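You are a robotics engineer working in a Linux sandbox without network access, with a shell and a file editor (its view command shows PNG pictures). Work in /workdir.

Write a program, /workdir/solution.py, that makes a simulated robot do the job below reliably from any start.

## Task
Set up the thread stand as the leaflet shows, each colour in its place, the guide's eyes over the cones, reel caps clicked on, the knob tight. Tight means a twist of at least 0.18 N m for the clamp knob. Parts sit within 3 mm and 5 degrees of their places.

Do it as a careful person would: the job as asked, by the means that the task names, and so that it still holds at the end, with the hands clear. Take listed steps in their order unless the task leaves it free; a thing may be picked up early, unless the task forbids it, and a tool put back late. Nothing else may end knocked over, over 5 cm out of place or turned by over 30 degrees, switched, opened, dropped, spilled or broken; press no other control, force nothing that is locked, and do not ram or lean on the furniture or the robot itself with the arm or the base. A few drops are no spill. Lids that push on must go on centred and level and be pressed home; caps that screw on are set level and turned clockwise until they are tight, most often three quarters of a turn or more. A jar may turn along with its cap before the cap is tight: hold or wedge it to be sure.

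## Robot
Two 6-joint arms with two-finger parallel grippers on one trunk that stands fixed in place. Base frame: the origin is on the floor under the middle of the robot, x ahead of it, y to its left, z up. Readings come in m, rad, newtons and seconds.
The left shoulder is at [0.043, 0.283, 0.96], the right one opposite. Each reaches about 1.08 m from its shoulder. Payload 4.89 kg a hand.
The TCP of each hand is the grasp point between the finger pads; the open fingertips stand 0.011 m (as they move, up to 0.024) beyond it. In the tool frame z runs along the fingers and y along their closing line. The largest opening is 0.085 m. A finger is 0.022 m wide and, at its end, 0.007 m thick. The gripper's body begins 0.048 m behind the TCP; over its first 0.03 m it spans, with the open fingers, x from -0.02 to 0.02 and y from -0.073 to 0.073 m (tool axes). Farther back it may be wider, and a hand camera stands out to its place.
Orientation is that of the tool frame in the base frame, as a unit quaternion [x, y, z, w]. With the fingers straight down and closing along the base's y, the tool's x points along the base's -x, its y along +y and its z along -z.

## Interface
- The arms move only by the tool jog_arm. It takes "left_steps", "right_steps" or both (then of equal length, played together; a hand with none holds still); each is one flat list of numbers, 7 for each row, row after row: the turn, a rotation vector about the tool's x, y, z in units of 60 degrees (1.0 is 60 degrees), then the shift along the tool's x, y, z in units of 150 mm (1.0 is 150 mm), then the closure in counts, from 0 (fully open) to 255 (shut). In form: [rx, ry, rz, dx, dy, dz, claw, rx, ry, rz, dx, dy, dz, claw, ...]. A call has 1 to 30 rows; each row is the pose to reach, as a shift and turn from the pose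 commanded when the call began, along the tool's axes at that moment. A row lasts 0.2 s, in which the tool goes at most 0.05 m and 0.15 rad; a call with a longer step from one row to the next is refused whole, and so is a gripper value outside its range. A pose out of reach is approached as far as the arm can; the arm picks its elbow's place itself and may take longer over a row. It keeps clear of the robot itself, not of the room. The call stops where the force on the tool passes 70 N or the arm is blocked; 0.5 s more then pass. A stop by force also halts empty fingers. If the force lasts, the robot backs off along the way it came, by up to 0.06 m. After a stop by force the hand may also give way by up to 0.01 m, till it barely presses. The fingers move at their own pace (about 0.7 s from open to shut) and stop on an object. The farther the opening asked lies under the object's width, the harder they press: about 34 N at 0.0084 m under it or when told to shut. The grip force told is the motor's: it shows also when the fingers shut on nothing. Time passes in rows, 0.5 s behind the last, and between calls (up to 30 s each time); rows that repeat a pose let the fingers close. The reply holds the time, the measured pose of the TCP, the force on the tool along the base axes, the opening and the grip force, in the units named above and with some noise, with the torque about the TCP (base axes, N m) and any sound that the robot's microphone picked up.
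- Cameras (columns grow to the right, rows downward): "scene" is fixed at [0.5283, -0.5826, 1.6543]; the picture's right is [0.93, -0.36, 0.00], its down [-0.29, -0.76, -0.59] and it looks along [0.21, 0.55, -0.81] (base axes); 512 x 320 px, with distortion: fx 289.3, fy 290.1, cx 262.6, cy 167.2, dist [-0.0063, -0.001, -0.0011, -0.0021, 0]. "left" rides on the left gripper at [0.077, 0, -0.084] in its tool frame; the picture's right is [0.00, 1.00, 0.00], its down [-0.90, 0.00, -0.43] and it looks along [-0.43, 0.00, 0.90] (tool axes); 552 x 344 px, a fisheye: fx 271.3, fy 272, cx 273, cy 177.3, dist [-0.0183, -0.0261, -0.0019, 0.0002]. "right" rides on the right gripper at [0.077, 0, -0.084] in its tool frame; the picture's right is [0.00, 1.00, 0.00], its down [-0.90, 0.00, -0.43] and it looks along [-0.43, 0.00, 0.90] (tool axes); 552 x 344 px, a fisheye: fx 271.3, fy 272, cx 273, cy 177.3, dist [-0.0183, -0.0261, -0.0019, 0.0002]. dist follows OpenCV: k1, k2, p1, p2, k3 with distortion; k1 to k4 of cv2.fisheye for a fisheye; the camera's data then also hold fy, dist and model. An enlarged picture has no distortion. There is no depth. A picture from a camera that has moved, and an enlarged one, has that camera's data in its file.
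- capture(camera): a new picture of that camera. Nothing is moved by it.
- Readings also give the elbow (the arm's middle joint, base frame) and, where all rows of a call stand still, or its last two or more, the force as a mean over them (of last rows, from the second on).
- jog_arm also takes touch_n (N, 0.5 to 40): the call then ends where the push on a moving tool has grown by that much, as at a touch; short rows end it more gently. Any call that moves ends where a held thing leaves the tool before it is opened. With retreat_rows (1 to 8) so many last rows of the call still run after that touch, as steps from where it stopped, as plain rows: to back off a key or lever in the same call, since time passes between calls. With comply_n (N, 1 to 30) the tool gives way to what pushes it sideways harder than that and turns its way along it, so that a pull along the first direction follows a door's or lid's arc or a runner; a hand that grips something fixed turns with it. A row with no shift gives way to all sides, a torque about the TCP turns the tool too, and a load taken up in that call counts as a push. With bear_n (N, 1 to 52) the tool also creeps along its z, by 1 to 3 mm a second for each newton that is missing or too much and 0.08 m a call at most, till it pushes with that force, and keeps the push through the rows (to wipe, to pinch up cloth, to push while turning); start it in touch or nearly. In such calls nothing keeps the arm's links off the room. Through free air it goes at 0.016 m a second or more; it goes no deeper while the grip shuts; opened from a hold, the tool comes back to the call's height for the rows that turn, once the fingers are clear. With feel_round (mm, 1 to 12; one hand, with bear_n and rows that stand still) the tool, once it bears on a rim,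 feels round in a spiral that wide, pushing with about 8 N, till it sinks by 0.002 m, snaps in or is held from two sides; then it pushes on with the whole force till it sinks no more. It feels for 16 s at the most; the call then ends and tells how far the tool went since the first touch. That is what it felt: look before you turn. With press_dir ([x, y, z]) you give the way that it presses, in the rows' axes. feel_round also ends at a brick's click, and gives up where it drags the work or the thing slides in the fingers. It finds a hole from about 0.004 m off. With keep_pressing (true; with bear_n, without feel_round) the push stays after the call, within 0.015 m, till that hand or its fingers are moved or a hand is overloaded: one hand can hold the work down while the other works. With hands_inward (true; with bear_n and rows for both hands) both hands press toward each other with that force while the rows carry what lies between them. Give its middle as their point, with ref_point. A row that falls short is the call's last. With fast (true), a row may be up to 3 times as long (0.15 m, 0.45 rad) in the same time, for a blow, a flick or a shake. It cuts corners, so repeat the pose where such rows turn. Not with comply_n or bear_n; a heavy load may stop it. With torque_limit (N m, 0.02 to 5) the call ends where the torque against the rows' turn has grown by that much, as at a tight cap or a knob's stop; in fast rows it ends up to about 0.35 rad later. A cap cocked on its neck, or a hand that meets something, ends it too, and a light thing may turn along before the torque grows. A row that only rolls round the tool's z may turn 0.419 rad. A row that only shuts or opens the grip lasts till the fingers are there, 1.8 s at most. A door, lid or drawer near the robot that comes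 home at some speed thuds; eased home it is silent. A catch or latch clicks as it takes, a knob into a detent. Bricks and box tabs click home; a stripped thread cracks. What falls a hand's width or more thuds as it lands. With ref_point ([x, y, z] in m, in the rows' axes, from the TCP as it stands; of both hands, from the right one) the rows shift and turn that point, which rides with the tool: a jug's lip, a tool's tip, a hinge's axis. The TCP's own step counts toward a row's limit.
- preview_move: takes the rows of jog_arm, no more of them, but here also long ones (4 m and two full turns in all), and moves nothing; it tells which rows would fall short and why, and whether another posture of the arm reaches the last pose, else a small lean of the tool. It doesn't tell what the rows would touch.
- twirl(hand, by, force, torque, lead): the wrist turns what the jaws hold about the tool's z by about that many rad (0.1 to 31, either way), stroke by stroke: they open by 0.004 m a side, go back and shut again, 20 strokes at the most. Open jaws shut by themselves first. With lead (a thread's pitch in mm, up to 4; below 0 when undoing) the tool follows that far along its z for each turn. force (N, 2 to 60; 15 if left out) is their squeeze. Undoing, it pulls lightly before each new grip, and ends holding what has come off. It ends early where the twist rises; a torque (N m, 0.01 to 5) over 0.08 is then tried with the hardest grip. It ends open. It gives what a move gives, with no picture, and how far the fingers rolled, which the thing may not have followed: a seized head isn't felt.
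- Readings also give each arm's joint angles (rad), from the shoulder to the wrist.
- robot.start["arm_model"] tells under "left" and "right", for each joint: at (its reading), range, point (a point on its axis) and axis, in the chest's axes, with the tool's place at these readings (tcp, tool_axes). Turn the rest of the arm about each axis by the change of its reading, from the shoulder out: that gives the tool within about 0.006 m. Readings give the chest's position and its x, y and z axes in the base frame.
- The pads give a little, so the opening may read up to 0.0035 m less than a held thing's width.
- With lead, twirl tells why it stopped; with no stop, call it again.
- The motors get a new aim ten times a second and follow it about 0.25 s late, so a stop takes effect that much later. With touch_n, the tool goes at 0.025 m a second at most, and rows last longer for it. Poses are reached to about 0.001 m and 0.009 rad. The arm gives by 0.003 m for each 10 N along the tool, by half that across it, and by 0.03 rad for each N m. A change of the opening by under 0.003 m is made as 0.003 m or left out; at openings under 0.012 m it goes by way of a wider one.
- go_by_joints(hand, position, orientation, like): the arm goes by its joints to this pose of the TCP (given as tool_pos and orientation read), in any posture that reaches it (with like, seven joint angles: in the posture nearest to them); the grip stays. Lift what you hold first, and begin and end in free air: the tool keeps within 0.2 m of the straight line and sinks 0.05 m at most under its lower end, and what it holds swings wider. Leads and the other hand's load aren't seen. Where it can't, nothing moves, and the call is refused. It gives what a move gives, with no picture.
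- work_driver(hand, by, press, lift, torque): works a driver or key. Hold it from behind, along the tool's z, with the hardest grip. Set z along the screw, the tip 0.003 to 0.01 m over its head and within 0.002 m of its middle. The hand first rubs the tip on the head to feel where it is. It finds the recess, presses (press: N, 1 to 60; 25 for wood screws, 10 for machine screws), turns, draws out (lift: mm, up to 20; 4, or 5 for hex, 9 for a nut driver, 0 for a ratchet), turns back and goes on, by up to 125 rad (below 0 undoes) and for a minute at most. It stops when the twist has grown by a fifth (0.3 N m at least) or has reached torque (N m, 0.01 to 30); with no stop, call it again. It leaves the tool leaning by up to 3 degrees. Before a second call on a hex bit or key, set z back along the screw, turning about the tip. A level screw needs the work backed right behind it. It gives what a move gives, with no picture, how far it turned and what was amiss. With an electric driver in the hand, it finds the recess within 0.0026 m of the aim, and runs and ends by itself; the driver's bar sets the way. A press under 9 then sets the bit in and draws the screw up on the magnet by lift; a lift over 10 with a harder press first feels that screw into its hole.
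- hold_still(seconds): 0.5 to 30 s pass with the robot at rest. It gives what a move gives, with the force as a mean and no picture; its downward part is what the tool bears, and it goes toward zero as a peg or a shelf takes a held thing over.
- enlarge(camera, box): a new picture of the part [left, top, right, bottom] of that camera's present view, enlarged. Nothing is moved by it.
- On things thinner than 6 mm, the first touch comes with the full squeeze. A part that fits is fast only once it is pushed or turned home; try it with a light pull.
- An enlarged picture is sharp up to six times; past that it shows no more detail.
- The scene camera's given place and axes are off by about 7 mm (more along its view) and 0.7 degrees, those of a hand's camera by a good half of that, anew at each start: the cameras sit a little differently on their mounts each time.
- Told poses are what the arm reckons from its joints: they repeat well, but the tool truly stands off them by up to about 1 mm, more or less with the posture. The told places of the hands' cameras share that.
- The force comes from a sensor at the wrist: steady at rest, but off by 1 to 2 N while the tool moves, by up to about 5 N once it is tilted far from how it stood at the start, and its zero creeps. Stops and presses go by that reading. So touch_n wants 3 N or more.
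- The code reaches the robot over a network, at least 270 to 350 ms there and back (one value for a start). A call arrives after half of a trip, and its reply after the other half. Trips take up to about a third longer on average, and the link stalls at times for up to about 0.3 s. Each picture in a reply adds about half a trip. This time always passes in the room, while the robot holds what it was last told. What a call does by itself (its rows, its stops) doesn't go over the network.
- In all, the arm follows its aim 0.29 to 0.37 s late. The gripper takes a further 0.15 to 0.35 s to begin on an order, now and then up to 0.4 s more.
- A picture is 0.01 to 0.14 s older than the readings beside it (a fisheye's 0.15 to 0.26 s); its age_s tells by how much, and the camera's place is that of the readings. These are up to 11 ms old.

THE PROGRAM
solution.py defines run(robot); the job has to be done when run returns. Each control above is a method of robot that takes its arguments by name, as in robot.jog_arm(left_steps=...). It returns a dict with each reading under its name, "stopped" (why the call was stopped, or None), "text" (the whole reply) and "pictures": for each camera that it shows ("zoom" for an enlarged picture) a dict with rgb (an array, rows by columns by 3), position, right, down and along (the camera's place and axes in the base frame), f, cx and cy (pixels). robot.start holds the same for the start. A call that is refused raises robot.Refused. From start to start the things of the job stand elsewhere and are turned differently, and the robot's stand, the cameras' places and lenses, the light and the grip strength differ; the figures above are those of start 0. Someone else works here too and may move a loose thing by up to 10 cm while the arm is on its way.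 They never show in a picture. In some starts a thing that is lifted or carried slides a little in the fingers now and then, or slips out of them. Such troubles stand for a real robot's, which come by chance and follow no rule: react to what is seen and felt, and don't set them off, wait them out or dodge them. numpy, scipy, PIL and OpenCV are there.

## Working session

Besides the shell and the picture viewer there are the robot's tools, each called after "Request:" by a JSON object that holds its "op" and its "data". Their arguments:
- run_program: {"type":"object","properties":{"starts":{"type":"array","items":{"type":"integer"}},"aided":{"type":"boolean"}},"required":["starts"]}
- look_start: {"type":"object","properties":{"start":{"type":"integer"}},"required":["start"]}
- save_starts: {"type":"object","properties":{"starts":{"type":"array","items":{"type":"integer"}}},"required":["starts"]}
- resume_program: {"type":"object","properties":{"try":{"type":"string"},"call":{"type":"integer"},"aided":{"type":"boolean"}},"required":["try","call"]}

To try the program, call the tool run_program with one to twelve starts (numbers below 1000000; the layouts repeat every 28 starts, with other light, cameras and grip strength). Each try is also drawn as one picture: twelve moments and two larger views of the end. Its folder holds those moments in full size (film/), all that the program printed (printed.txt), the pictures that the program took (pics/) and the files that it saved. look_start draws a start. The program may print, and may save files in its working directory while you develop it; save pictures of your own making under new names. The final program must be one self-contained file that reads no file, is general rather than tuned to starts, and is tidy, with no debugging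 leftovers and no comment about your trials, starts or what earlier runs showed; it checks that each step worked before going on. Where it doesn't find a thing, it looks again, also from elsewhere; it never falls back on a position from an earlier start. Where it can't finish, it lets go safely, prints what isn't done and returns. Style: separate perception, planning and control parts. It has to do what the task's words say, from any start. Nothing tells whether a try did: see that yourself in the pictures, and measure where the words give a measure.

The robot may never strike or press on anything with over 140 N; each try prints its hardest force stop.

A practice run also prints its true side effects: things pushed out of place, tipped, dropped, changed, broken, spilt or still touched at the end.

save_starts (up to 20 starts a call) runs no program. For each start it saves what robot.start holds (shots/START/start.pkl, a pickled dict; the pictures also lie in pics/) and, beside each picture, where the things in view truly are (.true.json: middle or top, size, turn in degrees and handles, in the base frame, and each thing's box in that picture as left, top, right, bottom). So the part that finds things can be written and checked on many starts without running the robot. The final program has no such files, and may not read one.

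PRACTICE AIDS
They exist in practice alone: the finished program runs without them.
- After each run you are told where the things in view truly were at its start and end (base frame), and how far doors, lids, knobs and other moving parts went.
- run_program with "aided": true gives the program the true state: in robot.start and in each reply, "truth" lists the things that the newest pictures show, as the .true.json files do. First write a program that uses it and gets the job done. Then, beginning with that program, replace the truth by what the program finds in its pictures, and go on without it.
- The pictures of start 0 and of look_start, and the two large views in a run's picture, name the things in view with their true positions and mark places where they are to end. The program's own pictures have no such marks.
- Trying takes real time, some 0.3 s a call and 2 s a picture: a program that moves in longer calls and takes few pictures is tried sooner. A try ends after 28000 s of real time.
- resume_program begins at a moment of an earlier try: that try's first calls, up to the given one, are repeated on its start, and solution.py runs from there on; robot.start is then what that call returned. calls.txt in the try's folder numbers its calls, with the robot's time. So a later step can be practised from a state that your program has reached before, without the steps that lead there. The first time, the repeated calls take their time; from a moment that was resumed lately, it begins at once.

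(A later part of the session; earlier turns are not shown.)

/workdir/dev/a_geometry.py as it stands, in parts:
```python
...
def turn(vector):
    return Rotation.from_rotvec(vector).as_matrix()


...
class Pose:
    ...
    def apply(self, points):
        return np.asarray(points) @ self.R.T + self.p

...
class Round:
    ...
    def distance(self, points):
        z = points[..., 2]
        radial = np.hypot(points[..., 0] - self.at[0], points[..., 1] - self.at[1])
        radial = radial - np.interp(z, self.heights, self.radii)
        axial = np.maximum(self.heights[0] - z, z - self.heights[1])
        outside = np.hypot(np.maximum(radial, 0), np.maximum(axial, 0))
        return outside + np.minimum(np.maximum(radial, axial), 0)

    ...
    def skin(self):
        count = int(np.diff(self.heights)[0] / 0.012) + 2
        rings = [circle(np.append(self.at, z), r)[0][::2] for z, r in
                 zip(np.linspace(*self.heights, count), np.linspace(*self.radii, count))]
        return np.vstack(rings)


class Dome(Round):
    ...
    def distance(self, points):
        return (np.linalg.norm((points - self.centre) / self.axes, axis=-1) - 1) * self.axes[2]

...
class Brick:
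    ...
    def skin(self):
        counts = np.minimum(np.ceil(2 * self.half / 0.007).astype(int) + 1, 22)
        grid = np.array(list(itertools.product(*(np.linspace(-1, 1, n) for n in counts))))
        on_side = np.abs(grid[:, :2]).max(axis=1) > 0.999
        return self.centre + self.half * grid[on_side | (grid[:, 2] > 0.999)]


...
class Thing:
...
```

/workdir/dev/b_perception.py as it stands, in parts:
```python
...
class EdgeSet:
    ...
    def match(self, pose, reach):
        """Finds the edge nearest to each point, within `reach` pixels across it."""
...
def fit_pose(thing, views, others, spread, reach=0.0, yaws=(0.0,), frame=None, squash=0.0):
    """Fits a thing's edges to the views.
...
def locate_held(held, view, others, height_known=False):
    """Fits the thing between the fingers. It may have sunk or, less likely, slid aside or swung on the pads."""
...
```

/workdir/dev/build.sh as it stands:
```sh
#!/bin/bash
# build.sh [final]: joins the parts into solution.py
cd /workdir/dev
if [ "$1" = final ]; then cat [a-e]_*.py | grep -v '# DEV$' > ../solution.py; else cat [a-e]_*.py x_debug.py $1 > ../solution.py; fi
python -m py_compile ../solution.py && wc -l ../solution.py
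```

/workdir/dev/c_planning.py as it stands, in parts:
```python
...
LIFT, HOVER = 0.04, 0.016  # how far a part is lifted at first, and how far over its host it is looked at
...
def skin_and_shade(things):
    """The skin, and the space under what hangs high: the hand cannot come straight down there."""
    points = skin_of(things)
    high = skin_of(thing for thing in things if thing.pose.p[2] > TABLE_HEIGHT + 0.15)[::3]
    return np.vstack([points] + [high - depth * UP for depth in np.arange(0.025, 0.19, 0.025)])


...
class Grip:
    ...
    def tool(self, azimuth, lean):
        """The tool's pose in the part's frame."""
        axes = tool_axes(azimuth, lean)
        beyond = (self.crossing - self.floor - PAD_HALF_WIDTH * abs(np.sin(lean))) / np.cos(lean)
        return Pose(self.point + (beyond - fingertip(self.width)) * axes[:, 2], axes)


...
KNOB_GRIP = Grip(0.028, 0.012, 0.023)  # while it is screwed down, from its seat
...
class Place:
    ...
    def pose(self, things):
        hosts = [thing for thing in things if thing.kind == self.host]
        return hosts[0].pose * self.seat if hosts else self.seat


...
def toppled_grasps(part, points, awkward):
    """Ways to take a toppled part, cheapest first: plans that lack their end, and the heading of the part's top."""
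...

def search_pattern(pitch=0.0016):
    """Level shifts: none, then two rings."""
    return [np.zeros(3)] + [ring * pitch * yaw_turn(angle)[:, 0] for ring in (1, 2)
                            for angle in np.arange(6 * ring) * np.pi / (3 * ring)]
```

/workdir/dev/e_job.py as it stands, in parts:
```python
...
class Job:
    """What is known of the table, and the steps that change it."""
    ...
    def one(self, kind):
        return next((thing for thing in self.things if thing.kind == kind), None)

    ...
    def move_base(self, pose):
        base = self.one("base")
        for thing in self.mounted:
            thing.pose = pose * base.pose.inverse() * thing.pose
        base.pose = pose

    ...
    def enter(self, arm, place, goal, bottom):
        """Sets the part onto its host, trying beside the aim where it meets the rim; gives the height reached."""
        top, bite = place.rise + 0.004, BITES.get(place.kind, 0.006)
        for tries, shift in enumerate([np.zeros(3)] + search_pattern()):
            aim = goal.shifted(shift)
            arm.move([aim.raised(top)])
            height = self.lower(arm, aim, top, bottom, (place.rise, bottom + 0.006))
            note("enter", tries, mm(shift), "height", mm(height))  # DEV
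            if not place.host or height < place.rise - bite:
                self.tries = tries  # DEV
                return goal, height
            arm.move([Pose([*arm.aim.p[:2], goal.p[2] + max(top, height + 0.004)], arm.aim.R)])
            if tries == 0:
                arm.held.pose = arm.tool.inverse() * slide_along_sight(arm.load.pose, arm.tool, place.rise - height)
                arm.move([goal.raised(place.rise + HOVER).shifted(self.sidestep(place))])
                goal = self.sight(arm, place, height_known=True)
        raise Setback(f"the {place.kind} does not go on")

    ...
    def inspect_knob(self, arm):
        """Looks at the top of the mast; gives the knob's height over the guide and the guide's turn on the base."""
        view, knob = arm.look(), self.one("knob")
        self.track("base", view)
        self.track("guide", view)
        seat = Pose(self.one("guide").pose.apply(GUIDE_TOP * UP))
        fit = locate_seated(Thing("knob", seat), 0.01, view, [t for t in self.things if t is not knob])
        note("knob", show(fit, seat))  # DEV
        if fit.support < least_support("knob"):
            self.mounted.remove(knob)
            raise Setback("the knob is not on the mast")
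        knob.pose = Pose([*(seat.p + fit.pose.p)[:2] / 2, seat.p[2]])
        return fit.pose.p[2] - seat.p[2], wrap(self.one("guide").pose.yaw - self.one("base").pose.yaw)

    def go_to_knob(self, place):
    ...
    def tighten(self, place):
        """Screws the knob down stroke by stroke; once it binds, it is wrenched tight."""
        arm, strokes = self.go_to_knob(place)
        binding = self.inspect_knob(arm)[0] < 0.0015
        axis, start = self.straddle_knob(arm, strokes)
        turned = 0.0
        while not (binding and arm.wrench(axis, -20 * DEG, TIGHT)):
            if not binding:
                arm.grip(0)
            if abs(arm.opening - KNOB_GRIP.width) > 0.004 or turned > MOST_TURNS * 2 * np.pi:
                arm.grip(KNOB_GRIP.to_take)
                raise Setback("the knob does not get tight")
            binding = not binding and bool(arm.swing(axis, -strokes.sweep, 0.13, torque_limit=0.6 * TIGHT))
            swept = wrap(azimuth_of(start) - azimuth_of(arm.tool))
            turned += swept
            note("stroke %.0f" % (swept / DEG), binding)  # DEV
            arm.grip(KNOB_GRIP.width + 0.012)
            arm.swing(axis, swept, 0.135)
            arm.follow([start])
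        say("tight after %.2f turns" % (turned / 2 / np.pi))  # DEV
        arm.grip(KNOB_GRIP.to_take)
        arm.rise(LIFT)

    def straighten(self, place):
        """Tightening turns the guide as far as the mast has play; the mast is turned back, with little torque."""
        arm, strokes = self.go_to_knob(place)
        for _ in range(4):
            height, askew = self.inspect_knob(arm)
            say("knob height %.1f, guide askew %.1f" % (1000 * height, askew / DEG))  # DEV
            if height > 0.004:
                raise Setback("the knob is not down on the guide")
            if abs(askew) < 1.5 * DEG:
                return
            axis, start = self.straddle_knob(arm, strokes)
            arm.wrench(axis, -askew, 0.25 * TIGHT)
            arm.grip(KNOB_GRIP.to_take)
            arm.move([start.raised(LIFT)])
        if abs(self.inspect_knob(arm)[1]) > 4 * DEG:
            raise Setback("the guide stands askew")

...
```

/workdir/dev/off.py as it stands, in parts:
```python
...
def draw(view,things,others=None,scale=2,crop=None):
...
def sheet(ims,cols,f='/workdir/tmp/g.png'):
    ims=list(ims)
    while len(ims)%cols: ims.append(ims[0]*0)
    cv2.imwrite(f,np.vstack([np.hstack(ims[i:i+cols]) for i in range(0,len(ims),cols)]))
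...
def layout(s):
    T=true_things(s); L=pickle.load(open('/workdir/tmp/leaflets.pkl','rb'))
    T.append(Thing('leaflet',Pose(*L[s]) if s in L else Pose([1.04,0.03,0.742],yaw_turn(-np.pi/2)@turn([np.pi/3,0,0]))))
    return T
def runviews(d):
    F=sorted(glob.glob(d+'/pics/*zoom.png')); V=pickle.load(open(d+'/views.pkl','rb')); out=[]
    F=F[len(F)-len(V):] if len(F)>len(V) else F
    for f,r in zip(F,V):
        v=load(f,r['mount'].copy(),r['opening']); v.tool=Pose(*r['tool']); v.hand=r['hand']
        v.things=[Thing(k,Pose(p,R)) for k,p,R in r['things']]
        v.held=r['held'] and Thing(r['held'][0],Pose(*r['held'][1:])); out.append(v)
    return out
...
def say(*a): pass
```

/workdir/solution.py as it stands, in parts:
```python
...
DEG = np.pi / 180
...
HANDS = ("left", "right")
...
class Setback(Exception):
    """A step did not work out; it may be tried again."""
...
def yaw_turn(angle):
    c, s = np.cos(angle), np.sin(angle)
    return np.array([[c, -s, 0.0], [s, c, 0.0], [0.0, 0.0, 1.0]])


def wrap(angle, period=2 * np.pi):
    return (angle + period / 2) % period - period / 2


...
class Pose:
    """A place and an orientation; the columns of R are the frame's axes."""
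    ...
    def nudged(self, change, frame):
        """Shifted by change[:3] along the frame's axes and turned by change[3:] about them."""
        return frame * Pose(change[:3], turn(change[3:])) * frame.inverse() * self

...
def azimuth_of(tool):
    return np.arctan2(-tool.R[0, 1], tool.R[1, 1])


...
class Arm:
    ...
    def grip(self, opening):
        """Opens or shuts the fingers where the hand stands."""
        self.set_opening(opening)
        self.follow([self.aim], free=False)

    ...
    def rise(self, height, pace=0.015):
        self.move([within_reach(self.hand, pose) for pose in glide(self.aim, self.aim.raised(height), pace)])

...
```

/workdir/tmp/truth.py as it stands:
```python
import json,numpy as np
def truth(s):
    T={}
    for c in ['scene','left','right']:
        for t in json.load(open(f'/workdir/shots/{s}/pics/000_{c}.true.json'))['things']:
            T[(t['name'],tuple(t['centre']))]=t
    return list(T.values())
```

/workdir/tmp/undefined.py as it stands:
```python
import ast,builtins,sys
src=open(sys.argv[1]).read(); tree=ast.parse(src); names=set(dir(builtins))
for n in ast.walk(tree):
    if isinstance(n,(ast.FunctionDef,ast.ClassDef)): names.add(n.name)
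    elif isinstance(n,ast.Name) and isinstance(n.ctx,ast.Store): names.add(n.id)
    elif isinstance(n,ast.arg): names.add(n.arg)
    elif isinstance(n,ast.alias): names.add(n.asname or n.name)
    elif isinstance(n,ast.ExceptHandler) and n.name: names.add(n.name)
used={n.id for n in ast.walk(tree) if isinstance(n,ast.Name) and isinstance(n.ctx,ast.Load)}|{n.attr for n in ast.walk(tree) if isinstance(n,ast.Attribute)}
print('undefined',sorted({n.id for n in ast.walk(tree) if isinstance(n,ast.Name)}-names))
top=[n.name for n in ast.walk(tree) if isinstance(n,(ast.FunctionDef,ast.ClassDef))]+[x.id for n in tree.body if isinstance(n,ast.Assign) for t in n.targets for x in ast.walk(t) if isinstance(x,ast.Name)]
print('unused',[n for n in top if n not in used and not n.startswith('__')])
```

```bash
cd /workdir && show(){ awk -v k="$2" '$0 ~ "^== "k {n++} n=='${3:-1}' && /^enter|jog|^held/ {print} n=='${3:-1}' && /^SAY.*tries/ {exit}' runs/019_start$1/log.txt | sed -E 's/stopped in row ([0-9]+).* t ([0-9])/STOP \1 t \2/; s/ +/ /g; s/ M \[.*//' | awk '/^held/{s=1} s' | cut -c1-140; }; show 61 purple | grep -v "jog right 2 {} t" ; echo; show 70 green | head -12
```

```text
held purple reel sup 1.00 n 87 shift [-0.1 0.2 0.5] turn [ 0.1 0.1 -0. ] in tool [ 0.1 0.2 -0.5]
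 jog right 27 {'touch_n': 5.0} STOP 6 t 346.8 p [0.7549 0.0663 0.8787] off [ 0.6226 -0.2135 71.38 ] F [-0.2 -0.3 0.6]
enter 0 [0. 0. 0.] height 64.4
held purple reel sup 1.00 n 86 shift [-0.1 -0.1 0.1] turn [-0. -0. 0.] in tool [ 0.1 -0.1 -0.1]
 jog right 27 {'touch_n': 5.0} STOP 7 t 353.8 p [0.7549 0.066 0.8788] off [ 0.22 -0.4212 71.5123] F [0.4 0. 0.2]
enter 1 [0. 0. 0.] height 64.5
 jog right 27 {'touch_n': 5.0} STOP 6 t 358.6 p [0.7564 0.0664 0.8796] off [ 0.12 -0.0212 72.3123] F [-0.1 0.3 0.6]
enter 2 [1.6 0. 0. ] height 65.3
 jog right 27 {'touch_n': 5.0} STOP 6 t 363.3 p [0.7551 0.0674 0.8795] off [-0.38 -0.4069 72.2123] F [0.8 0. 0.3]
enter 3 [0.8 1.4 0. ] height 65.2
 jog right 27 {'touch_n': 5.0} STOP 5 t 368.0 p [0.7543 0.0683 0.8807] off [ 0.42 0.4931 73.4123] F [0.8 0.2 0.6]
enter 4 [-0.8 1.4 0. ] height 66.4
 jog right 27 {'touch_n': 5.0} STOP 25 t 376.5 p [0.754 0.0659 0.8148] off [ 0.92 -0.5212 7.5123] F [ 1.8 -0.2 1.5]
enter 5 [-1.6 0. 0. ] height 0.5
 jog right 1 {} t 378.1 p [0.754 0.0658 0.8147] off [ 0.9108 -0.6165 -0.1014] F [0.6 0.2 0.4]
 jog right 4 {} t 379.8 p [0.753 0.0661 0.8527] off [-1. 0.3 0.0632] F [ 1. 0.3 -0.2]

held green reel sup 0.97 n 78 shift [-0.1 0.1 0. ] turn [0.1 0.3 0. ] in tool [ 0.1 0. -0.1]
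 jog left 2 {} t 392.8 p [0.7517 0.2639 0.884 ] off [-0.0691 -0.4829 0.2425] F [0. 1.2 0.4]
 jog left 27 {'touch_n': 5.0} STOP 6 t 394.9 p [0.7513 0.2643 0.8796] off [-0.4691 -0.0829 71.8425] F [0.4 1.3 0.6]
enter 0 [0. 0. 0.] height 64.8
 jog left 2 {} t 396.4 p [0.752 0.2645 0.8835] off [ 0.2407 0.1855 -0.2575] F [0.5 0.6 0. ]
 jog left 2 {} t 397.9 p [0.7513 0.2641 0.8952] off [-0.4691 -0.2829 -0.5575] F [0.8 0.7 0.3]
held green reel sup 0.98 n 79 shift [0.3 0.1 0.2] turn [0.1 0. 0. ] in tool [-0.3 0.2 -0. ]
 jog left 2 {} t 400.1 p [0.7517 0.2643 0.8839] off [-0.0525 -0.0829 0.2434] F [0.7 0.4 0.3]
 jog left 27 {'touch_n': 5.0} STOP 6 t 402.1 p [0.7514 0.2642 0.88 ] off [-0.3525 -0.1829 72.3434] F [0.5 0.8 0.5]
enter 1 [0. 0. 0.] height 65.3
 jog left 2 {} t 403.6 p [0.7513 0.2645 0.8838] off [-0.445 0.1289 -0.2 ] F [0.1 0.5 0. ]
 jog left 2 {} t 405.0 p [0.7536 0.2647 0.8834] off [ 0.2475 0.3171 -0.2566] F [0.4 0.2 0.3]
```

```bash
cd /workdir && python - <<'E'
p='dev/c_planning.py'; s=open(p).read()
old=s[s.index("def search_pattern"):]
new='''def search_pattern(azimuth):
    """Level shifts: none, then two rings. Those along the camera's view, where a picture tells least, come first."""
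    shifts = [np.zeros(3)]
    for radius, count in ((0.0012, 6), (0.0023, 12)):
        angles = sorted(np.arange(count) * 360 / count - 180, key=lambda angle: min(angle % 180, -angle % 180))
        shifts += [radius * yaw_turn(azimuth + angle * DEG)[:, 0] for angle in angles]
    return shifts
'''
s=s.replace(old,new); open(p,'w').write(s)
p='dev/e_job.py'; s=open(p).read()
s=s.replace("search_pattern()):","search_pattern(azimuth_of(goal))):")
s=s.replace('''        arm.grip(KNOB_GRIP.to_take)
        arm.rise(LIFT)

    def straighten''','''        arm.grip(KNOB_GRIP.to_take)
        arm.rise(LIFT)
        if self.inspect_knob(arm)[0] > 0.0035:
            raise Setback("the knob is not down on the guide")

    def straighten''')
s=s.replace('''            height, askew = self.inspect_knob(arm)
            say("knob height %.1f, guide askew %.1f" % (1000 * height, askew / DEG))  # DEV
            if height > 0.004:
                raise Setback("the knob is not down on the guide")
''','''            askew = self.inspect_knob(arm)[1]
''')
s=s.replace('''        knob.pose = Pose([*(seat.p + fit.pose.p)[:2] / 2, seat.p[2]])
''','''        knob.pose = Pose([*(seat.p + fit.pose.p)[:2] / 2, seat.p[2]])
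        say("knob height %.1f, guide askew %.1f" % (1000 * (fit.pose.p[2] - seat.p[2]), wrap(self.one("guide").pose.yaw - self.one("base").pose.yaw) / DEG))  # DEV
''')
open(p,'w').write(s)
E
dev/build.sh && python tmp/undefined.py solution.py && python - <<'E'
exec(open('/workdir/dev/off.py').read())
print([(1000*s[:2]).round(1).tolist() for s in search_pattern(0)][:9])
# no growth of rounding error over many updates
class R: start={f'{h}_{k}':v for h in HANDS for k,v in (('tool_pos',[.5,0,1]),('orientation',[0,1,0,0]))}
JOB=[]; j=Job(R); j.things=layout(0); j.mounted=[t for t in j.things if t.kind=='holder']; rng=np.random.default_rng(0)
for i in range(500):
    b=j.one('base'); j.move_base(b.pose.nudged(rng.normal(0,1e-3,6)*[1,1,0,0,0,1],Pose(b.pose.p)))
print(max(abs(np.linalg.det(t.pose.R)-1) for t in j.things))
E
```

```text
2193 ../solution.py
undefined []
unused ['run']
[[0.0, 0.0], [-1.2, -0.0], [1.2, 0.0], [-0.6, -1.0], [0.6, -1.0], [0.6, 1.0], [-0.6, 1.0], [-2.3, -0.0], [2.3, 0.0]]
6.106226635438361e-12
```

Request:
{"op": "run_program", "data": {"starts": [100,103,106,109,113,117]}}

```text
start 100: the program ran to its end; ended at 901 s after 374 calls; force stops 0; side effects: none; picture: runs/020_start100/film.png
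truly, at the start (base frame, m): thread stand base middle [0.807, 0.043, 0.782], turned -86.0 degrees; cone holder middle [0.947, 0.126, 0.765], turned 19.0 degrees; cone holder middle [0.656, 0.418, 0.765], turned 85.0 degrees; cone holder middle [0.866, 0.336, 0.765], turned -49.0 degrees; red overlock cone middle [0.725, 0.297, 0.796], turned -3.0 degrees; yellow overlock cone middle [0.792, 0.43, 0.796], turned -63.0 degrees; blue overlock cone middle [0.839, 0.536, 0.796], turned -37.0 degrees; green cotton reel middle [0.634, -0.096, 0.767], turned 93.0 degrees; purple cotton reel middle [0.628, -0.305, 0.767], turned 73.0 degrees; pin cushion middle [0.614, -0.244, 0.758], turned 95.0 degrees; guide mast middle [0.781, -0.192, 0.849], turned -98.0 degrees; thread guide middle [0.632, 0.07, 0.747], turned -109.0 degrees; reel cap middle [0.679, -0.18, 0.748], turned -105.0 degrees; reel cap middle [0.974, -0.311, 0.748], turned 44.0 degrees; clamp knob middle [0.901, -0.283, 0.752], turned -107.0 degrees; mast block middle [0.781, -0.192, 0.756], turned -98.0 degrees
truly, at the end (base frame, m): thread stand base middle [0.807, 0.043, 0.782], turned -86.0 degrees; cone holder middle [0.823, -0.046, 0.779], turned 13.0 degrees; cone holder middle [0.808, 0.134, 0.779], turned 60.0 degrees; cone holder middle [0.815, 0.044, 0.779], turned 176.0 degrees; red overlock cone middle [0.808, 0.133, 0.814], turned -19.0 degrees; yellow overlock cone middle [0.816, 0.044, 0.814], turned -78.0 degrees; blue overlock cone middle [0.823, -0.046, 0.814], turned -82.0 degrees; green cotton reel middle [0.748, 0.138, 0.781], turned 97.0 degrees; purple cotton reel middle [0.752, 0.084, 0.781], turned 87.0 degrees; pin cushion middle [0.764, -0.046, 0.772], turned 100.0 degrees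; guide mast middle [0.865, 0.047, 0.857], turned -85.0 degrees; thread guide middle [0.842, 0.046, 0.941], turned -86.0 degrees; reel cap middle [0.748, 0.138, 0.817], turned -82.0 degrees; reel cap middle [0.752, 0.084, 0.817], turned 38.0 degrees; clamp knob middle [0.865, 0.047, 0.96], turned -86.0 degrees
guide: the guide is not where it was
The thread stand is set up.

start 103: the program ran to its end; ended at 546 s after 221 calls; force stops 0; side effects: none; picture: runs/020_start103/film.png
truly, at the start (base frame, m): thread stand base middle [0.878, 0.049, 0.782], turned 84.0 degrees; cone holder middle [0.716, 0.487, 0.765], turned 127.0 degrees; cone holder middle [0.977, 0.369, 0.765], turned 155.0 degrees; cone holder middle [0.909, 0.525, 0.765], turned 121.0 degrees; red overlock cone middle [0.883, 0.373, 0.796], turned -15.0 degrees; yellow overlock cone middle [1.066, 0.467, 0.796], turned 92.0 degrees; blue overlock cone middle [0.714, 0.34, 0.796], turned 135.0 degrees; green cotton reel middle [1.014, -0.151, 0.767], turned -24.0 degrees; purple cotton reel middle [0.896, -0.327, 0.767], turned -126.0 degrees; pin cushion middle [0.728, -0.285, 0.758], turned 32.0 degrees; guide mast middle [0.919, -0.216, 0.849], turned -98.0 degrees; thread guide middle [0.726, 0.128, 0.747], turned -90.0 degrees; reel cap middle [0.674, -0.108, 0.748], turned 143.0 degrees; reel cap middle [0.813, -0.214, 0.748], turned 144.0 degrees; clamp knob middle [0.751, -0.203, 0.752], turned -121.0 degrees; mast block middle [0.919, -0.216, 0.756], turned -98.0 degrees
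truly, at the end (base frame, m): thread stand base middle [0.878, 0.049, 0.782], turned 84.0 degrees; cone holder middle [0.861, -0.04, 0.779], turned 81.0 degrees; cone holder middle [0.879, 0.139, 0.779], turned 175.0 degrees; cone holder middle [0.87, 0.049, 0.779], turned 95.0 degrees; red overlock cone middle [0.862, -0.04, 0.814], turned -51.0 degrees; yellow overlock cone middle [0.87, 0.049, 0.814], turned -24.0 degrees; blue overlock cone middle [0.879, 0.139, 0.814], turned 130.0 degrees; green cotton reel middle [0.987, 0.08, 0.754], turned 143.0 degrees; purple cotton reel middle [0.896, -0.327, 0.767], turned -126.0 degrees; pin cushion middle [0.728, -0.285, 0.758], turned 32.0 degrees; guide mast middle [0.82, 0.055, 0.857], turned -95.0 degrees; thread guide middle [0.726, 0.128, 0.747], turned -90.0 degrees; reel cap middle [0.674, -0.108, 0.748], turned 143.0 degrees; reel cap middle [0.813, -0.214, 0.748], turned 144.0 degrees; clamp knob middle [0.751, -0.203, 0.752], turned -121.0 degrees
mast: the mast does not go down
green reel: the right arm was stopped: stopped in row 10 (right hand): the held thing left the tool; the commanded pose is now the measured one
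green reel: there is no way to bring the green reel to its place
green reel: there is no way to bring the green reel to its place
green reel: there is no way to bring the green reel to its place
green reel: there is no way to bring the green reel to its place
green reel: there is no way to bring the green reel to its place
green reel: there is no way to bring the green reel to its place
Stopped: the green reel could not be fitted. Not done: fit the green reel, fit the purple reel, fit the cap, fit the cap, fit the cushion, fit the guide, fit the knob, tighten the knob, straighten the guide.

start 106: the program ran to its end; ended at 988 s after 417 calls; force stops 0; side effects: none; picture: runs/020_start106/film.png
truly, at the start (base frame, m): thread stand base middle [0.868, -0.061, 0.782], turned -79.0 degrees; cone holder middle [0.748, 0.215, 0.765], turned -17.0 degrees; cone holder middle [0.653, 0.164, 0.765], turned -71.0 degrees; cone holder middle [0.745, 0.328, 0.765], turned -8.0 degrees; red overlock cone middle [0.898, 0.487, 0.796], turned -80.0 degrees; yellow overlock cone middle [0.858, 0.17, 0.796], turned 13.0 degrees; blue overlock cone middle [0.928, 0.274, 0.796], turned -96.0 degrees; green cotton reel middle [0.807, -0.381, 0.767], turned -7.0 degrees; purple cotton reel middle [0.724, -0.285, 0.767], turned -70.0 degrees; pin cushion middle [0.873, -0.424, 0.758], turned 131.0 degrees; guide mast middle [0.911, -0.33, 0.849], turned -98.0 degrees; thread guide middle [0.706, -0.014, 0.747], turned -86.0 degrees; reel cap middle [0.917, -0.245, 0.748], turned 100.0 degrees; reel cap middle [0.797, -0.511, 0.748], turned 101.0 degrees; clamp knob middle [0.836, -0.292, 0.752], turned -166.0 degrees; mast block middle [0.911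, -0.33, 0.756], turned -98.0 degrees
truly, at the end (base frame, m): thread stand base middle [0.868, -0.061, 0.782], turned -79.0 degrees; cone holder middle [0.877, -0.059, 0.779], turned -46.0 degrees; cone holder middle [0.86, 0.029, 0.779], turned -70.0 degrees; cone holder middle [0.893, -0.148, 0.779], turned -58.0 degrees; red overlock cone middle [0.859, 0.029, 0.814], turned -110.0 degrees; yellow overlock cone middle [0.877, -0.059, 0.814], turned -6.0 degrees; blue overlock cone middle [0.893, -0.148, 0.814], turned -136.0 degrees; green cotton reel middle [0.799, 0.028, 0.781], turned -17.0 degrees; purple cotton reel middle [0.809, -0.026, 0.781], turned -60.0 degrees; pin cushion middle [0.835, -0.153, 0.772], turned 112.0 degrees; guide mast middle [0.926, -0.05, 0.857], turned -78.0 degrees; thread guide middle [0.903, -0.054, 0.941], turned -79.0 degrees; reel cap middle [0.809, -0.026, 0.817], turned 30.0 degrees; reel cap middle [0.799, 0.028, 0.817], turned 122.0 degrees; clamp knob middle [0.926, -0.05, 0.96], turned -145.0 degrees
The thread stand is set up.

start 109: the program ran to its end; ended at 1096 s after 484 calls; force stops 0; side effects: none; picture: runs/020_start109/film.png
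truly, at the start (base frame, m): thread stand base middle [0.797, -0.039, 0.782], turned -91.0 degrees; cone holder middle [0.927, 0.214, 0.765], turned 15.0 degrees; cone holder middle [0.75, 0.431, 0.765], turned 89.0 degrees; cone holder middle [0.977, 0.417, 0.765], turned -138.0 degrees; red overlock cone middle [0.705, 0.23, 0.796], turned 80.0 degrees; yellow overlock cone middle [0.997, 0.127, 0.796], turned -14.0 degrees; blue overlock cone middle [0.818, 0.184, 0.796], turned -52.0 degrees; green cotton reel middle [0.77, -0.553, 0.767], turned 134.0 degrees; purple cotton reel middle [0.784, -0.405, 0.767], turned 85.0 degrees; pin cushion middle [0.999, -0.442, 0.758], turned -85.0 degrees; guide mast middle [0.75, -0.298, 0.849], turned -59.0 degrees; thread guide middle [0.63, -0.091, 0.747], turned -87.0 degrees; reel cap middle [0.774, -0.487, 0.748], turned 138.0 degrees; reel cap middle [0.636, -0.362, 0.748], turned -21.0 degrees; clamp knob middle [0.644, -0.248, 0.752], turned 12.0 degrees; mast block middle [0.75, -0.298, 0.756], turned -59.0 degrees
truly, at the end (base frame, m): thread stand base middle [0.797, -0.039, 0.782], turned -91.0 degrees; cone holder middle [0.805, -0.04, 0.779], turned 124.0 degrees; cone holder middle [0.806, 0.05, 0.779], turned 57.0 degrees; cone holder middle [0.804, -0.13, 0.779], turned -168.0 degrees; red overlock cone middle [0.805, 0.05, 0.814], turned 59.0 degrees; yellow overlock cone middle [0.805, -0.041, 0.814], turned -14.0 degrees; blue overlock cone middle [0.805, -0.129, 0.814], turned -83.0 degrees; green cotton reel middle [0.746, 0.061, 0.781], turned 123.0 degrees; purple cotton reel middle [0.745, 0.006, 0.781], turned 94.0 degrees; pin cushion middle [0.745, -0.124, 0.772], turned -86.0 degrees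; guide mast middle [0.855, -0.04, 0.857], turned 90.0 degrees; thread guide middle [0.831, -0.04, 0.941], turned -90.0 degrees; reel cap middle [0.745, 0.006, 0.817], turned 149.0 degrees; reel cap middle [0.746, 0.061, 0.817], turned -22.0 degrees; clamp knob middle [0.855, -0.04, 0.96], turned 24.0 degrees
The thread stand is set up.

start 113: the program ran to its end; ended at 906 s after 371 calls; force stops 0; side effects: none; picture: runs/020_start113/film.png
truly, at the start (base frame, m): thread stand base middle [0.885, 0.073, 0.782], turned 97.0 degrees; cone holder middle [0.621, 0.248, 0.765], turned 75.0 degrees; cone holder middle [0.711, 0.326, 0.765], turned -150.0 degrees; cone holder middle [0.93, 0.322, 0.765], turned -98.0 degrees; red overlock cone middle [0.779, 0.451, 0.796], turned -22.0 degrees; yellow overlock cone middle [0.883, 0.43, 0.796], turned 147.0 degrees; blue overlock cone middle [0.642, 0.498, 0.796], turned 35.0 degrees; green cotton reel middle [0.814, -0.265, 0.767], turned 126.0 degrees; purple cotton reel middle [0.748, -0.467, 0.767], turned -134.0 degrees; pin cushion middle [0.645, -0.24, 0.758], turned 35.0 degrees; guide mast middle [0.828, -0.165, 0.849], turned -114.0 degrees; thread guide middle [0.665, 0.053, 0.747], turned -62.0 degrees; reel cap middle [0.964, -0.31, 0.748], turned 78.0 degrees; reel cap middle [0.906, -0.302, 0.748], turned -65.0 degrees; clamp knob middle [0.665, -0.329, 0.752], turned -83.0 degrees; mast block middle [0.828, -0.165, 0.756], turned -114.0 degrees
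truly, at the end (base frame, m): thread stand base middle [0.885, 0.073, 0.782], turned 97.0 degrees; cone holder middle [0.888, -0.017, 0.779], turned 32.0 degrees; cone holder middle [0.877, 0.073, 0.779], turned -64.0 degrees; cone holder middle [0.867, 0.162, 0.779], turned -111.0 degrees; red overlock cone middle [0.888, -0.017, 0.814], turned -55.0 degrees; yellow overlock cone middle [0.877, 0.073, 0.814], turned 134.0 degrees; blue overlock cone middle [0.867, 0.163, 0.814], turned 2.0 degrees; green cotton reel middle [0.948, -0.02, 0.781], turned 136.0 degrees; purple cotton reel middle [0.942, 0.035, 0.781], turned -60.0 degrees; pin cushion middle [0.924, 0.164, 0.772], turned 102.0 degrees; guide mast middle [0.827, 0.066, 0.857], turned -80.0 degrees; thread guide middle [0.851, 0.07, 0.941], turned 98.0 degrees; reel cap middle [0.942, 0.035, 0.817], turned 134.0 degrees; reel cap middle [0.948, -0.02, 0.817], turned -60.0 degrees; clamp knob middle [0.827, 0.066, 0.96], turned -66.0 degrees
holder: the holder is not where it was
The thread stand is set up.

start 117: the program ran to its end; ended at 904 s after 386 calls; force stops 0; side effects: none; picture: runs/020_start117/film.png
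truly, at the start (base frame, m): thread stand base middle [0.804, 0.018, 0.782], turned -92.0 degrees; cone holder middle [0.621, 0.332, 0.765], turned 111.0 degrees; cone holder middle [0.758, 0.473, 0.765], turned -175.0 degrees; cone holder middle [0.953, 0.368, 0.765], turned -78.0 degrees; red overlock cone middle [0.806, 0.234, 0.796], turned 59.0 degrees; yellow overlock cone middle [0.715, 0.231, 0.796], turned -80.0 degrees; blue overlock cone middle [0.954, 0.165, 0.796], turned -45.0 degrees; green cotton reel middle [0.971, -0.397, 0.767], turned 173.0 degrees; purple cotton reel middle [0.745, -0.46, 0.767], turned 72.0 degrees; pin cushion middle [0.799, -0.38, 0.758], turned 14.0 degrees; guide mast middle [0.831, -0.263, 0.849], turned -92.0 degrees; thread guide middle [0.625, -0.055, 0.747], turned -89.0 degrees; reel cap middle [0.888, -0.184, 0.748], turned 82.0 degrees; reel cap middle [0.748, -0.234, 0.748], turned -47.0 degrees; clamp knob middle [0.615, -0.483, 0.752], turned -45.0 degrees; mast block middle [0.831, -0.263, 0.756], turned -92.0 degrees
truly, at the end (base frame, m): thread stand base middle [0.804, 0.018, 0.782], turned -92.0 degrees; cone holder middle [0.812, 0.018, 0.779], turned -31.0 degrees; cone holder middle [0.815, 0.108, 0.779], turned 153.0 degrees; cone holder middle [0.808, -0.072, 0.779], turned -110.0 degrees; red overlock cone middle [0.815, 0.108, 0.814], turned 47.0 degrees; yellow overlock cone middle [0.812, 0.018, 0.814], turned -92.0 degrees; blue overlock cone middle [0.808, -0.072, 0.814], turned -57.0 degrees; green cotton reel middle [0.756, 0.12, 0.781], turned 151.0 degrees; purple cotton reel middle [0.753, 0.065, 0.781], turned 80.0 degrees; pin cushion middle [0.75, -0.065, 0.772], turned 22.0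 degrees; guide mast middle [0.861, 0.016, 0.857], turned -92.0 degrees; thread guide middle [0.838, 0.017, 0.941], turned -92.0 degrees; reel cap middle [0.753, 0.065, 0.817], turned 50.0 degrees; reel cap middle [0.755, 0.12, 0.817], turned -60.0 degrees; clamp knob middle [0.861, 0.016, 0.96], turned 2.0 degrees
knob: the knob is not where it was
The thread stand is set up.
```

```bash
cd /workdir; cat > tmp/sum.sh <<'E'
#!/bin/bash
for d in "$@"; do echo "== $d"; grep "SAY\|SETBACK" $d/log.txt | sed 's/^SAY //' | cut -c1-110 | grep -v "tries 0 h -\?[012]\.[0-9]>\|^calibrated 0.[89]\|^cap.*tries 0\|^knob.*tries 0\|^tight after 6.[01]"; done
E
chmod +x tmp/sum.sh; tmp/sum.sh runs/020_*; awk '/^== green reel/{n++} n==1' runs/020_start103/log.txt | head -14 | sed -E 's/ +/ /g; s/ M \[.*\] open/ open/' | cut -c1-200
```

```text
== runs/020_start100
SETBACK the guide is not where it was
   examined guide sup 0.95 [0.6723 0.0038 0.7407] tilt 0
   looked round: base 0.94 missing []
knob height 4.7, guide askew 0.1
knob height 0.2, guide askew -3.0
knob height 0.3, guide askew -3.0
knob height 0.3, guide askew 0.1
== runs/020_start103
SETBACK the mast does not go down
   looked round: base 0.91 missing []
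mast r20 tries 1 h -0.3>-0.3 | sup 0.97 [ 0.1 -0.2  0.2] tilt 0.0 yaw -0.1
holder l15 tries 2 h 19.3>1.1 | sup 0.86 [ 0.5  0.  -0.3] tilt 0.3 yaw 0.0
SETBACK the right arm was stopped: stopped in row 10 (right hand): the held thing left the tool; the commanded
   examined green reel sup 0.94 [1.0029 0.103  0.754 ] tilt 90
   looked round: base 0.86 missing []
SETBACK there is no way to bring the green reel to its place
   looked round: base 0.84 missing []
SETBACK there is no way to bring the green reel to its place
   looked round: base 0.85 missing []
SETBACK there is no way to bring the green reel to its place
   looked round: base 0.87 missing []
SETBACK there is no way to bring the green reel to its place
   looked round: base 0.85 missing []
SETBACK there is no way to bring the green reel to its place
   looked round: base 0.88 missing []
SETBACK there is no way to bring the green reel to its place
== runs/020_start106
holder r15 tries 2 h 0.9>0.9 | sup 0.89 [ 0.9  0.4 -0.1] tilt 0.2 yaw -0.0
knob height 5.1, guide askew -0.2
knob height -0.2, guide askew -2.7
knob height -0.1, guide askew -2.7
knob height -0.0, guide askew -0.1
== runs/020_start109
guide r15 tries 0 h 13.5>11.9 | sup 0.96 [ 0.8  0.3 -0.2] tilt 0.4 yaw 0.1
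knob height 6.1, guide askew -0.1
knob height 0.9, guide askew -2.9
knob height 1.1, guide askew -2.8
knob height 1.1, guide askew 0.2
== runs/020_start113
SETBACK the holder is not where it was
   examined holder sup 0.84 [0.6738 0.2407 0.7399] tilt 0
   looked round: base 0.90 missing []
green reel r20 tries 0 h 20.1>20.1 | sup 0.81 [-0.  -0.  -0.6] tilt 0.1 yaw -0.0
purple reel l20 tries 1 h 20.3>20.3 | sup 0.89 [ 0.5 -0.7 -0.5] tilt 0.5 yaw 0.0
knob height 4.8, guide askew -0.4
knob height -1.2, guide askew -4.6
knob height -1.3, guide askew -4.6
knob height -1.3, guide askew 0.3
== runs/020_start117
holder l-5 tries 0 h 31.0>-0.3 | sup 0.83 [ 0.4  0.4 -0.1] tilt 0.9 yaw 0.0
SETBACK the knob is not where it was
   examined knob sup 0.91 [ 0.6    -0.5681  0.7386] tilt 0
   looked round: base 0.91 missing []
knob height 5.5, guide askew -0.1
knob height 0.5, guide askew -2.3
knob height 0.5, guide askew -2.4
knob height 0.7, guide askew -0.1
== green reel right cost 4.9 Grip(width=0.03, floor=0.035, crossing=0.048, azimuths=None, offset=0.0, cost=0.0, spare=0.016) 0.0 None
 jog left 23 {} t 363.5 p [0.4205 0.4996 1.1199] off [ 0.5 -0.4 -0.1] F [ 0. -0.2 0.1] open 0.0319 []
 jog right 23 {} t 369.8 p [ 1.0082 -0.1518 0.8991] off [ 0.5952 0.3761 -0.7271] F [ 1.1 0.1 -0.1] open 0.0461 []
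 view 37 t 369.8
refit green reel sup 1.00 n 118 shift [ 0.8 -0.7 -0.3] turn [0. 0. 0.]
 jog right 5 {} t 372.6 p [ 1.0087 -0.1522 0.8386] off [ 0.2649 0.7125 -0.4536] F [ 0.9 -0.2 0.1] open 0.0461 []
 view 38 t 372.6
refit green reel sup 0.97 n 120 shift [-0.3 -0.7 0.4] turn [0. 0. 0.]
 jog right 2 {} t 374.7 p [ 1.0081 -0.1528 0.8277] off [-0.036 0.7987 0.2401] F [0.8 0.2 0.3] open 0.0461 []
 jog right 6 {'touch_n': 4.5} t 377.0 p [ 1.0078 -0.1533 0.8012] off [-0.336 0.2987 -0.2236] F [0.8 0.4 0. ] open 0.0461 []
 jog right 1 {} t 378.9 p [ 1.0078 -0.1533 0.8012] off [-0.336 0.2987 -0.2236] F [0.9 0. 0. ] open 0.0293 []
 jog right 4 {} t 380.8 p [ 1.0076 -0.1531 0.8207] off [-0.536 0.4987 -0.7236] F [ 0.8 0.1 -1.1] open 0.0293 []
 jog right 23 {} stopped in row 10 (right hand): the held thing left the tool; the commanded pose is now the measured one t 384.0 p [ 0.877 -0.0665 0.9662] off [ 216.4481 -145.3546 148.7092] F [ 1. 0.
SETBACK the right arm was stopped: stopped in row 10 (right hand): the held thing left the tool; the commanded pose is now the measured one
```

```bash
cd /workdir && awk '/^== mast/{n++} n>=1 && n<=2' runs/020_start103/log.txt | grep -v "^    [a-z]" | sed -E 's/stopped in row ([0-9]+).* t ([0-9])/STOP \1 t \2/; s/ +/ /g; s/ M \[.*\] open/ open/' | cut -c1-150 | sed -n 10,48p
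```

```text
 view 7 t 60.1
held mast sup 0.83 n 67 shift [ 0.4 0.1 -11.4] turn [ 0.1 -0.1 0. ] in tool [ 3.7 -0.4 10.7]
track base sup 0.93 n 176 shift [ 0. -0.3 -0.3] turn [0. 0. 0.]
 jog right 2 {} t 62.3 p [0.8197 0.0532 0.9716] off [0.0156 0.156 0.0515] F [ 0.5 -0.1 -1.2] open 0.0099 []
 jog right 18 {'touch_n': 5.0} STOP 11 t 65.4 p [0.8194 0.0532 0.9551] off [-0.2844 0.156 22.1515] F [ 0.5 -0.2 0.3] open 0.0099 []
enter 0 [0. 0. 0.] height 15.2
 jog right 9 {'touch_n': 8.0} STOP 3 t 66.9 p [0.8196 0.0534 0.955 ] off [ 0.2 0.2 21.0515] F [ 0.4 -0.1 0.7] open 0.0099 []
press 15.1
 jog right 9 {'touch_n': 8.0} STOP 3 t 68.4 p [0.819 0.053 0.955] off [-0.6 -0.4 21.0515] F [ 0.3 -0.1 1. ] open 0.0099 []
press 15.1
 jog right 9 {'touch_n': 8.0} STOP 3 t 69.9 p [0.8197 0.0527 0.9549] off [ 0.7 -0.3 20.9515] F [ 0.5 -0.1 0.4] open 0.0099 []
press 15.0
SETBACK the mast does not go down
 jog right 5 {} t 71.9 p [0.8197 0.0529 0.9943] off [ 0. 0.2 -0.6] F [ 0.1 -0.3 -1.9] open 0.0099 []
 jog right 22 {} t 77.6 p [ 0.6564 -0.1392 1.1888] off [1.3658 0.8 1.6769] F [ 0.6 0.3 -1.2] open 0.0099 []
 view 8 t 77.6
 jog right 12 {} t 81.7 p [ 0.6548 -0.4203 1.1866] off [-0.2342 -0.3 -0.5231] F [ 0.5 0.7 -0.9] open 0.0099 []
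 view 9 t 81.7
 jog right 12 {} t 85.8 p [ 0.4196 -0.4997 1.12 ] off [-0.4 0.3 0. ] F [-0.1 -0.3 -0.7] open 0.0099 []
 jog left 16 {} t 90.1 p [0.6556 0.1406 1.188 ] off [0.5658 0.6 0.8769] F [-0.2 0.4 0. ] open 0.0853 []
 view 10 t 90.1
 jog left 12 {} t 94.1 p [0.655 0.4205 1.1879] off [-0.0342 0.5 0.7769] F [-0.4 -0.1 -0.3] open 0.0853 []
 view 11 t 94.1
SAY looked round: base 0.91 missing []
 jog left 12 {} t 98.8 p [0.4201 0.4995 1.1197] off [ 0.1 -0.5 -0.3] F [-0.1 -0.2 0.2] open 0.0853 []
 jog right 24 {} t 104.7 p [0.8201 0.0538 0.9852] off [0.3978 0.242 1.6338] F [ 0.1 -0.4 1.9] open 0.0099 []
 view 12 t 104.7
held mast sup 0.94 n 64 shift [-0.8 -4. -1.1] turn [-0.7 0.3 0. ] in tool [ 4.2 0.4 -0.4]
track base sup 0.97 n 172 shift [ 0.1 -0.6 0.2] turn [0. 0. 0.1]
 jog right 2 {} t 107.0 p [0.8199 0.0533 0.9848] off [ 0.3119 -1.1466 11.9084] F [ 0.1 -1.7 19.8] open 0.0099 []
 jog right 18 {'touch_n': 5.0} STOP 2 t 108.5 p [0.8207 0.0554 0.9776] off [ 1.1119 0.9534 43.3084] F [ 0.1 -0.3 -1.4] open 0.0099 []
enter 0 [0. 0. 0.] height 36.3
 jog right 2 {} t 110.0 p [0.8211 0.0556 0.9823] off [1.2447 2.1357 0.7 ] F [ 0.3 -0.2 -2.1] open 0.0099 []
 jog right 2 {} t 111.4 p [0.8192 0.0547 0.9849] off [-0.3881 0.2534 0.0084] F [ 0.3 -0.5 -1.4] open 0.0099 []
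 view 13 t 111.4
held mast sup 0.87 n 69 shift [-0.7 -0.3 -0. ] turn [-0. 0.1 -0. ] in tool [ 0.4 0.7 -0.1]
track base sup 0.97 n 172 shift [-0.2 0. 0.1] turn [0. 0. 0.]
 jog right 2 {} t 113.8 p [0.8192 0.0518 0.9807] off [-0.3749 0.3423 -0.0249] F [ 0.4 -0.3 -1.4] open 0.0099 []
 jog right 18 {'touch_n': 5.0} STOP 17 t 118.2 p [0.8197 0.0513 0.9488] off [ 0.1251 -0.1577 6.6751] F [ 0.3 0.1 -0.1] open 0.0099 []
```

```bash
cd /workdir && python - <<'E'
import glob,re
for d in sorted(glob.glob('runs/01[5789]_*')+glob.glob('runs/02*')):
    idx=None; out=[]; t0=None
    for l in open(d+'/log.txt'):
        m=re.match(r'  view (\d+)',l)
        if m: idx=m.group(1)
        m=re.match(r'held (.*) sup (\S+) n \d+ shift \[(.*?)\] turn \[(.*?)\]',l)
        if m:
            s=[float(x) for x in m.group(3).split()]; t=[float(x) for x in m.group(4).split()]
            if max(map(abs,s))>2 or max(map(abs,t))>2 or float(m.group(2))<0.75: out.append(f'{idx}:{m.group(1)} {m.group(2)} {s} {t}')
        m=re.search(r'row (\d+).*left the tool.* t (\S+) p \[(.*?)\]',l)
        if m: out.append(f'SLIP row {m.group(1)} t {m.group(2)} (grip {t0}) z {m.group(3).split()[2]}')
        m=re.match(r'  jog \w+ 1 \{\}  t (\S+)',l)
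        if m: t0=m.group(1)
    if out: print(d[5:],' | '.join(out))
E
python - <<'E'
exec(open('/workdir/dev/off.py').read())
V=runviews('/workdir/runs/020_start103'); ims=[]
for i in (7,12,13):
    v=V[i]; f=locate_held(v.held,v,v.things); ims.append(draw(v,[Thing('mast',f.pose)],v.things,scale=1))
print(ims[0].shape); sheet([cv2.resize(i,None,fx=.9,fy=.9) for i in ims],3)
E
```

```text
015_start29 44:cap 0.85 [1.5, 0.2, 2.8] [0.8, -6.8, 0.0]
015_start32 SLIP row 4 t 268.4 (grip 266.4) z 0.8848 | SLIP row 6 t 617.7 (grip 613.7) z 0.9138
015_start37 23:holder 0.90 [3.2, -2.8, 2.9] [0.4, 0.1, -0.0] | 24:holder 0.88 [1.5, -2.8, 0.7] [-2.5, -1.7, -0.1] | 70:cushion 0.96 [3.9, 2.8, 2.0] [0.3, -0.3, 0.0]
017_start33 64:knob 0.72 [-0.2, -0.5, -0.0] [-0.0, -0.1, -0.0]
017_start57 11:holder 0.90 [-3.2, 0.0, 3.0] [-0.2, -0.9, -0.0] | 12:holder 0.90 [-3.1, 0.0, 0.7] [0.0, 3.2, 0.0] | 45:cap 0.93 [4.6, 0.5, -2.0] [-0.3, 2.0, -0.0]
018_start6 89:guide 1.00 [-0.2, -1.5, -0.6] [-2.4, -0.2, 0.4] | 109:knob 0.72 [0.1, 0.1, -0.1] [0.1, 0.1, 0.0]
019_start66 63:knob 0.73 [-0.1, 1.5, -0.3] [3.0, -0.5, 0.0]
019_start70 24:holder 0.93 [-0.4, 2.2, -0.1] [0.4, -0.1, 0.0] | 67:knob 0.74 [0.0, -0.4, 0.4] [-0.1, -0.3, -0.0] | SLIP row 4 t 966.8 (grip 890.4) z 1.0009
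019_start73 19:holder 0.95 [0.0, 2.3, -0.4] [0.3, 0.0, -0.0]
019_start80 15:holder 0.94 [1.2, -2.4, 0.2] [-0.1, -0.2, 0.0] | SLIP row 6 t 237.8 (grip 233.8) z 1.0331 | SLIP row 4 t 315.3 (grip 313.3) z 0.8846 | 70:knob 0.79 [0.3, -0.1, -3.3] [0.6, -0.7, 0.0]
020_start100 64:knob 0.73 [0.4, 0.5, 0.4] [0.1, -0.1, 0.0]
020_start103 7:mast 0.83 [0.4, 0.1, -11.4] [0.1, -0.1, 0.0] | 12:mast 0.94 [-0.8, -4.0, -1.1] [-0.7, 0.3, 0.0] | 22:holder 0.73 [0.6, 0.1, -0.1] [-0.2, -0.1, 0.0] | 32:yellow cone 0.98 [-0.4, 3.3, -0.3] [0.9, -0.1, -0.0] | SLIP row 10 t 384.0 (grip 378.9) z 0.9662
020_start113 52:cap 0.68 [0.1, -0.0, 1.0] [-0.0, -0.0, -0.0]
020_start117 64:knob 0.74 [-0.3, 0.2, 0.0] [0.1, -0.1, 0.0]
(552, 552, 3)
```

View /workdir/tmp/g.png

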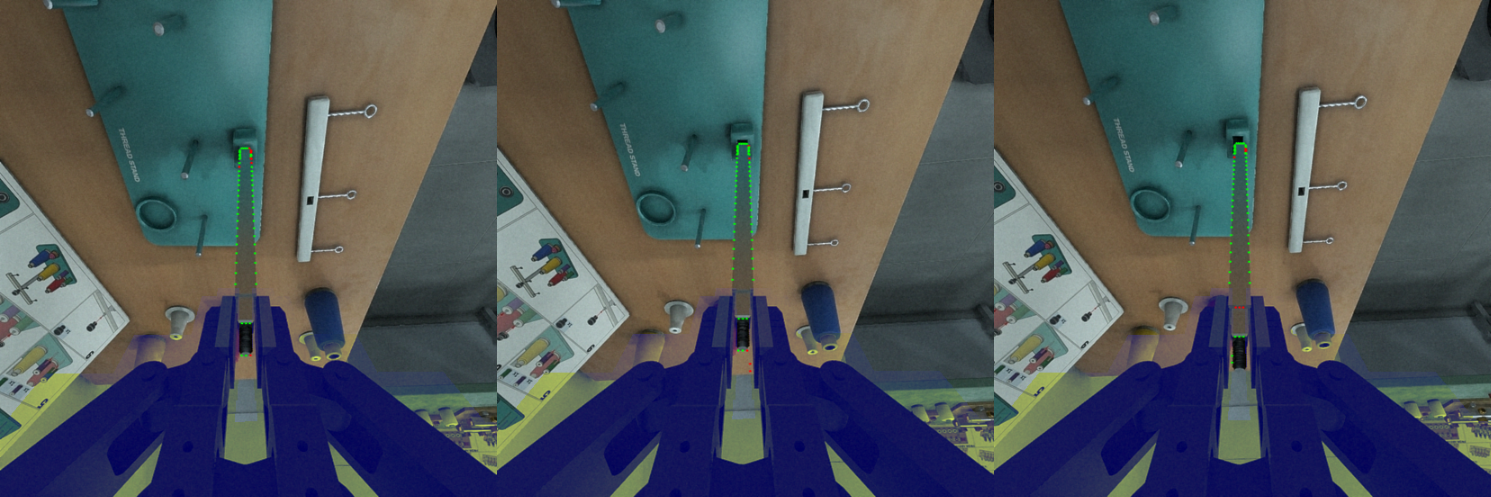

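```bash
cd /workdir && python - <<'E'
exec(open('/workdir/dev/off.py').read())
V=runviews('/workdir/runs/020_start103'); v=V[7]
pads=Pose(v.tool.apply([0,0,0.015]),yaw_turn(azimuth_of(v.tool))@turn([np.pi/2,0,0])); ex=v.tool*v.held.pose
for sink in np.arange(0,0.036,0.003):
    f=fit_pose(Thing('mast',ex.nudged([0,-sink,0,0,0,0],pads)),[v],v.things,[.0004,.0015,.0005,.006,.006,.004],0,(0.,),pads,0)
    print('%.0f: %.2f n%d %s'%(sink*1e3,f.support,f.count,(1000*(f.pose.p-ex.p)).round(1)),end=' | ')
v=V[-1]; T=v.things; reel=[t for t in T if t.kind=='green reel'][0]
print('\nreel axis',reel.pose.R[:,2],reel.middle,[(t.kind,round(1000*t.distance(reel.skin(),0.2).min())) for t in T if t is not reel and t.distance(reel.skin(),0.2).min()<0.1])
L=[t for t in T if t.kind=='leaflet'][0]; print(L.pose.p,L.pose.yaw/DEG)
pts=skin_and_shade([t for t in T if t is not reel])
for awk in (False,True):
    g=toppled_grasps(reel,pts,awk); print(awk,len(g),[(p.hand,round(p.cost,1)) for p,h in g[:5]])
ims=[cv2.resize(draw(V[i],[t for t in V[-1].things if t.kind in('green reel','leaflet')],V[-1].things,scale=1),None,fx=1,fy=1) for i in (43,44)]
sheet(ims,2)
E
```

```text
0: 0.70 n65 [ 0.4 -0.1  1.7] | 3: 0.75 n66 [ 0.4 -0.2 -2.3] | 6: 0.75 n64 [ 0.3 -0.9 -5.4] | 9: 0.84 n64 [  0.4   0.1 -11.3] | 12: 0.74 n66 [  0.4  -0.4 -11.6] | 15: 0.85 n66 [  0.2  -2.  -12.9] | 18: 0.81 n54 [  0.3  -0.2 -18.1] | 21: 0.81 n53 [  0.3  -0.2 -19.8] | 24: 0.84 n54 [  0.3  -0.2 -24.9] | 27: 0.90 n52 [  0.3  -0.3 -26.4] | 30: 0.90 n52 [  0.3  -0.  -27.7] | 33: 0.76 n54 [  0.3  -0.2 -32.9] | 
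reel axis [-0.6105 -0.792   0.    ] [0.9862 0.0815 0.7539] [('base', 0), ('leaflet', 71), ('holder', 62), ('holder', 78), ('yellow cone', 62), ('blue cone', 78)]
[1.0834 0.167  0.744 ] -88.48450730503228
False 0 []
True 0 []
```

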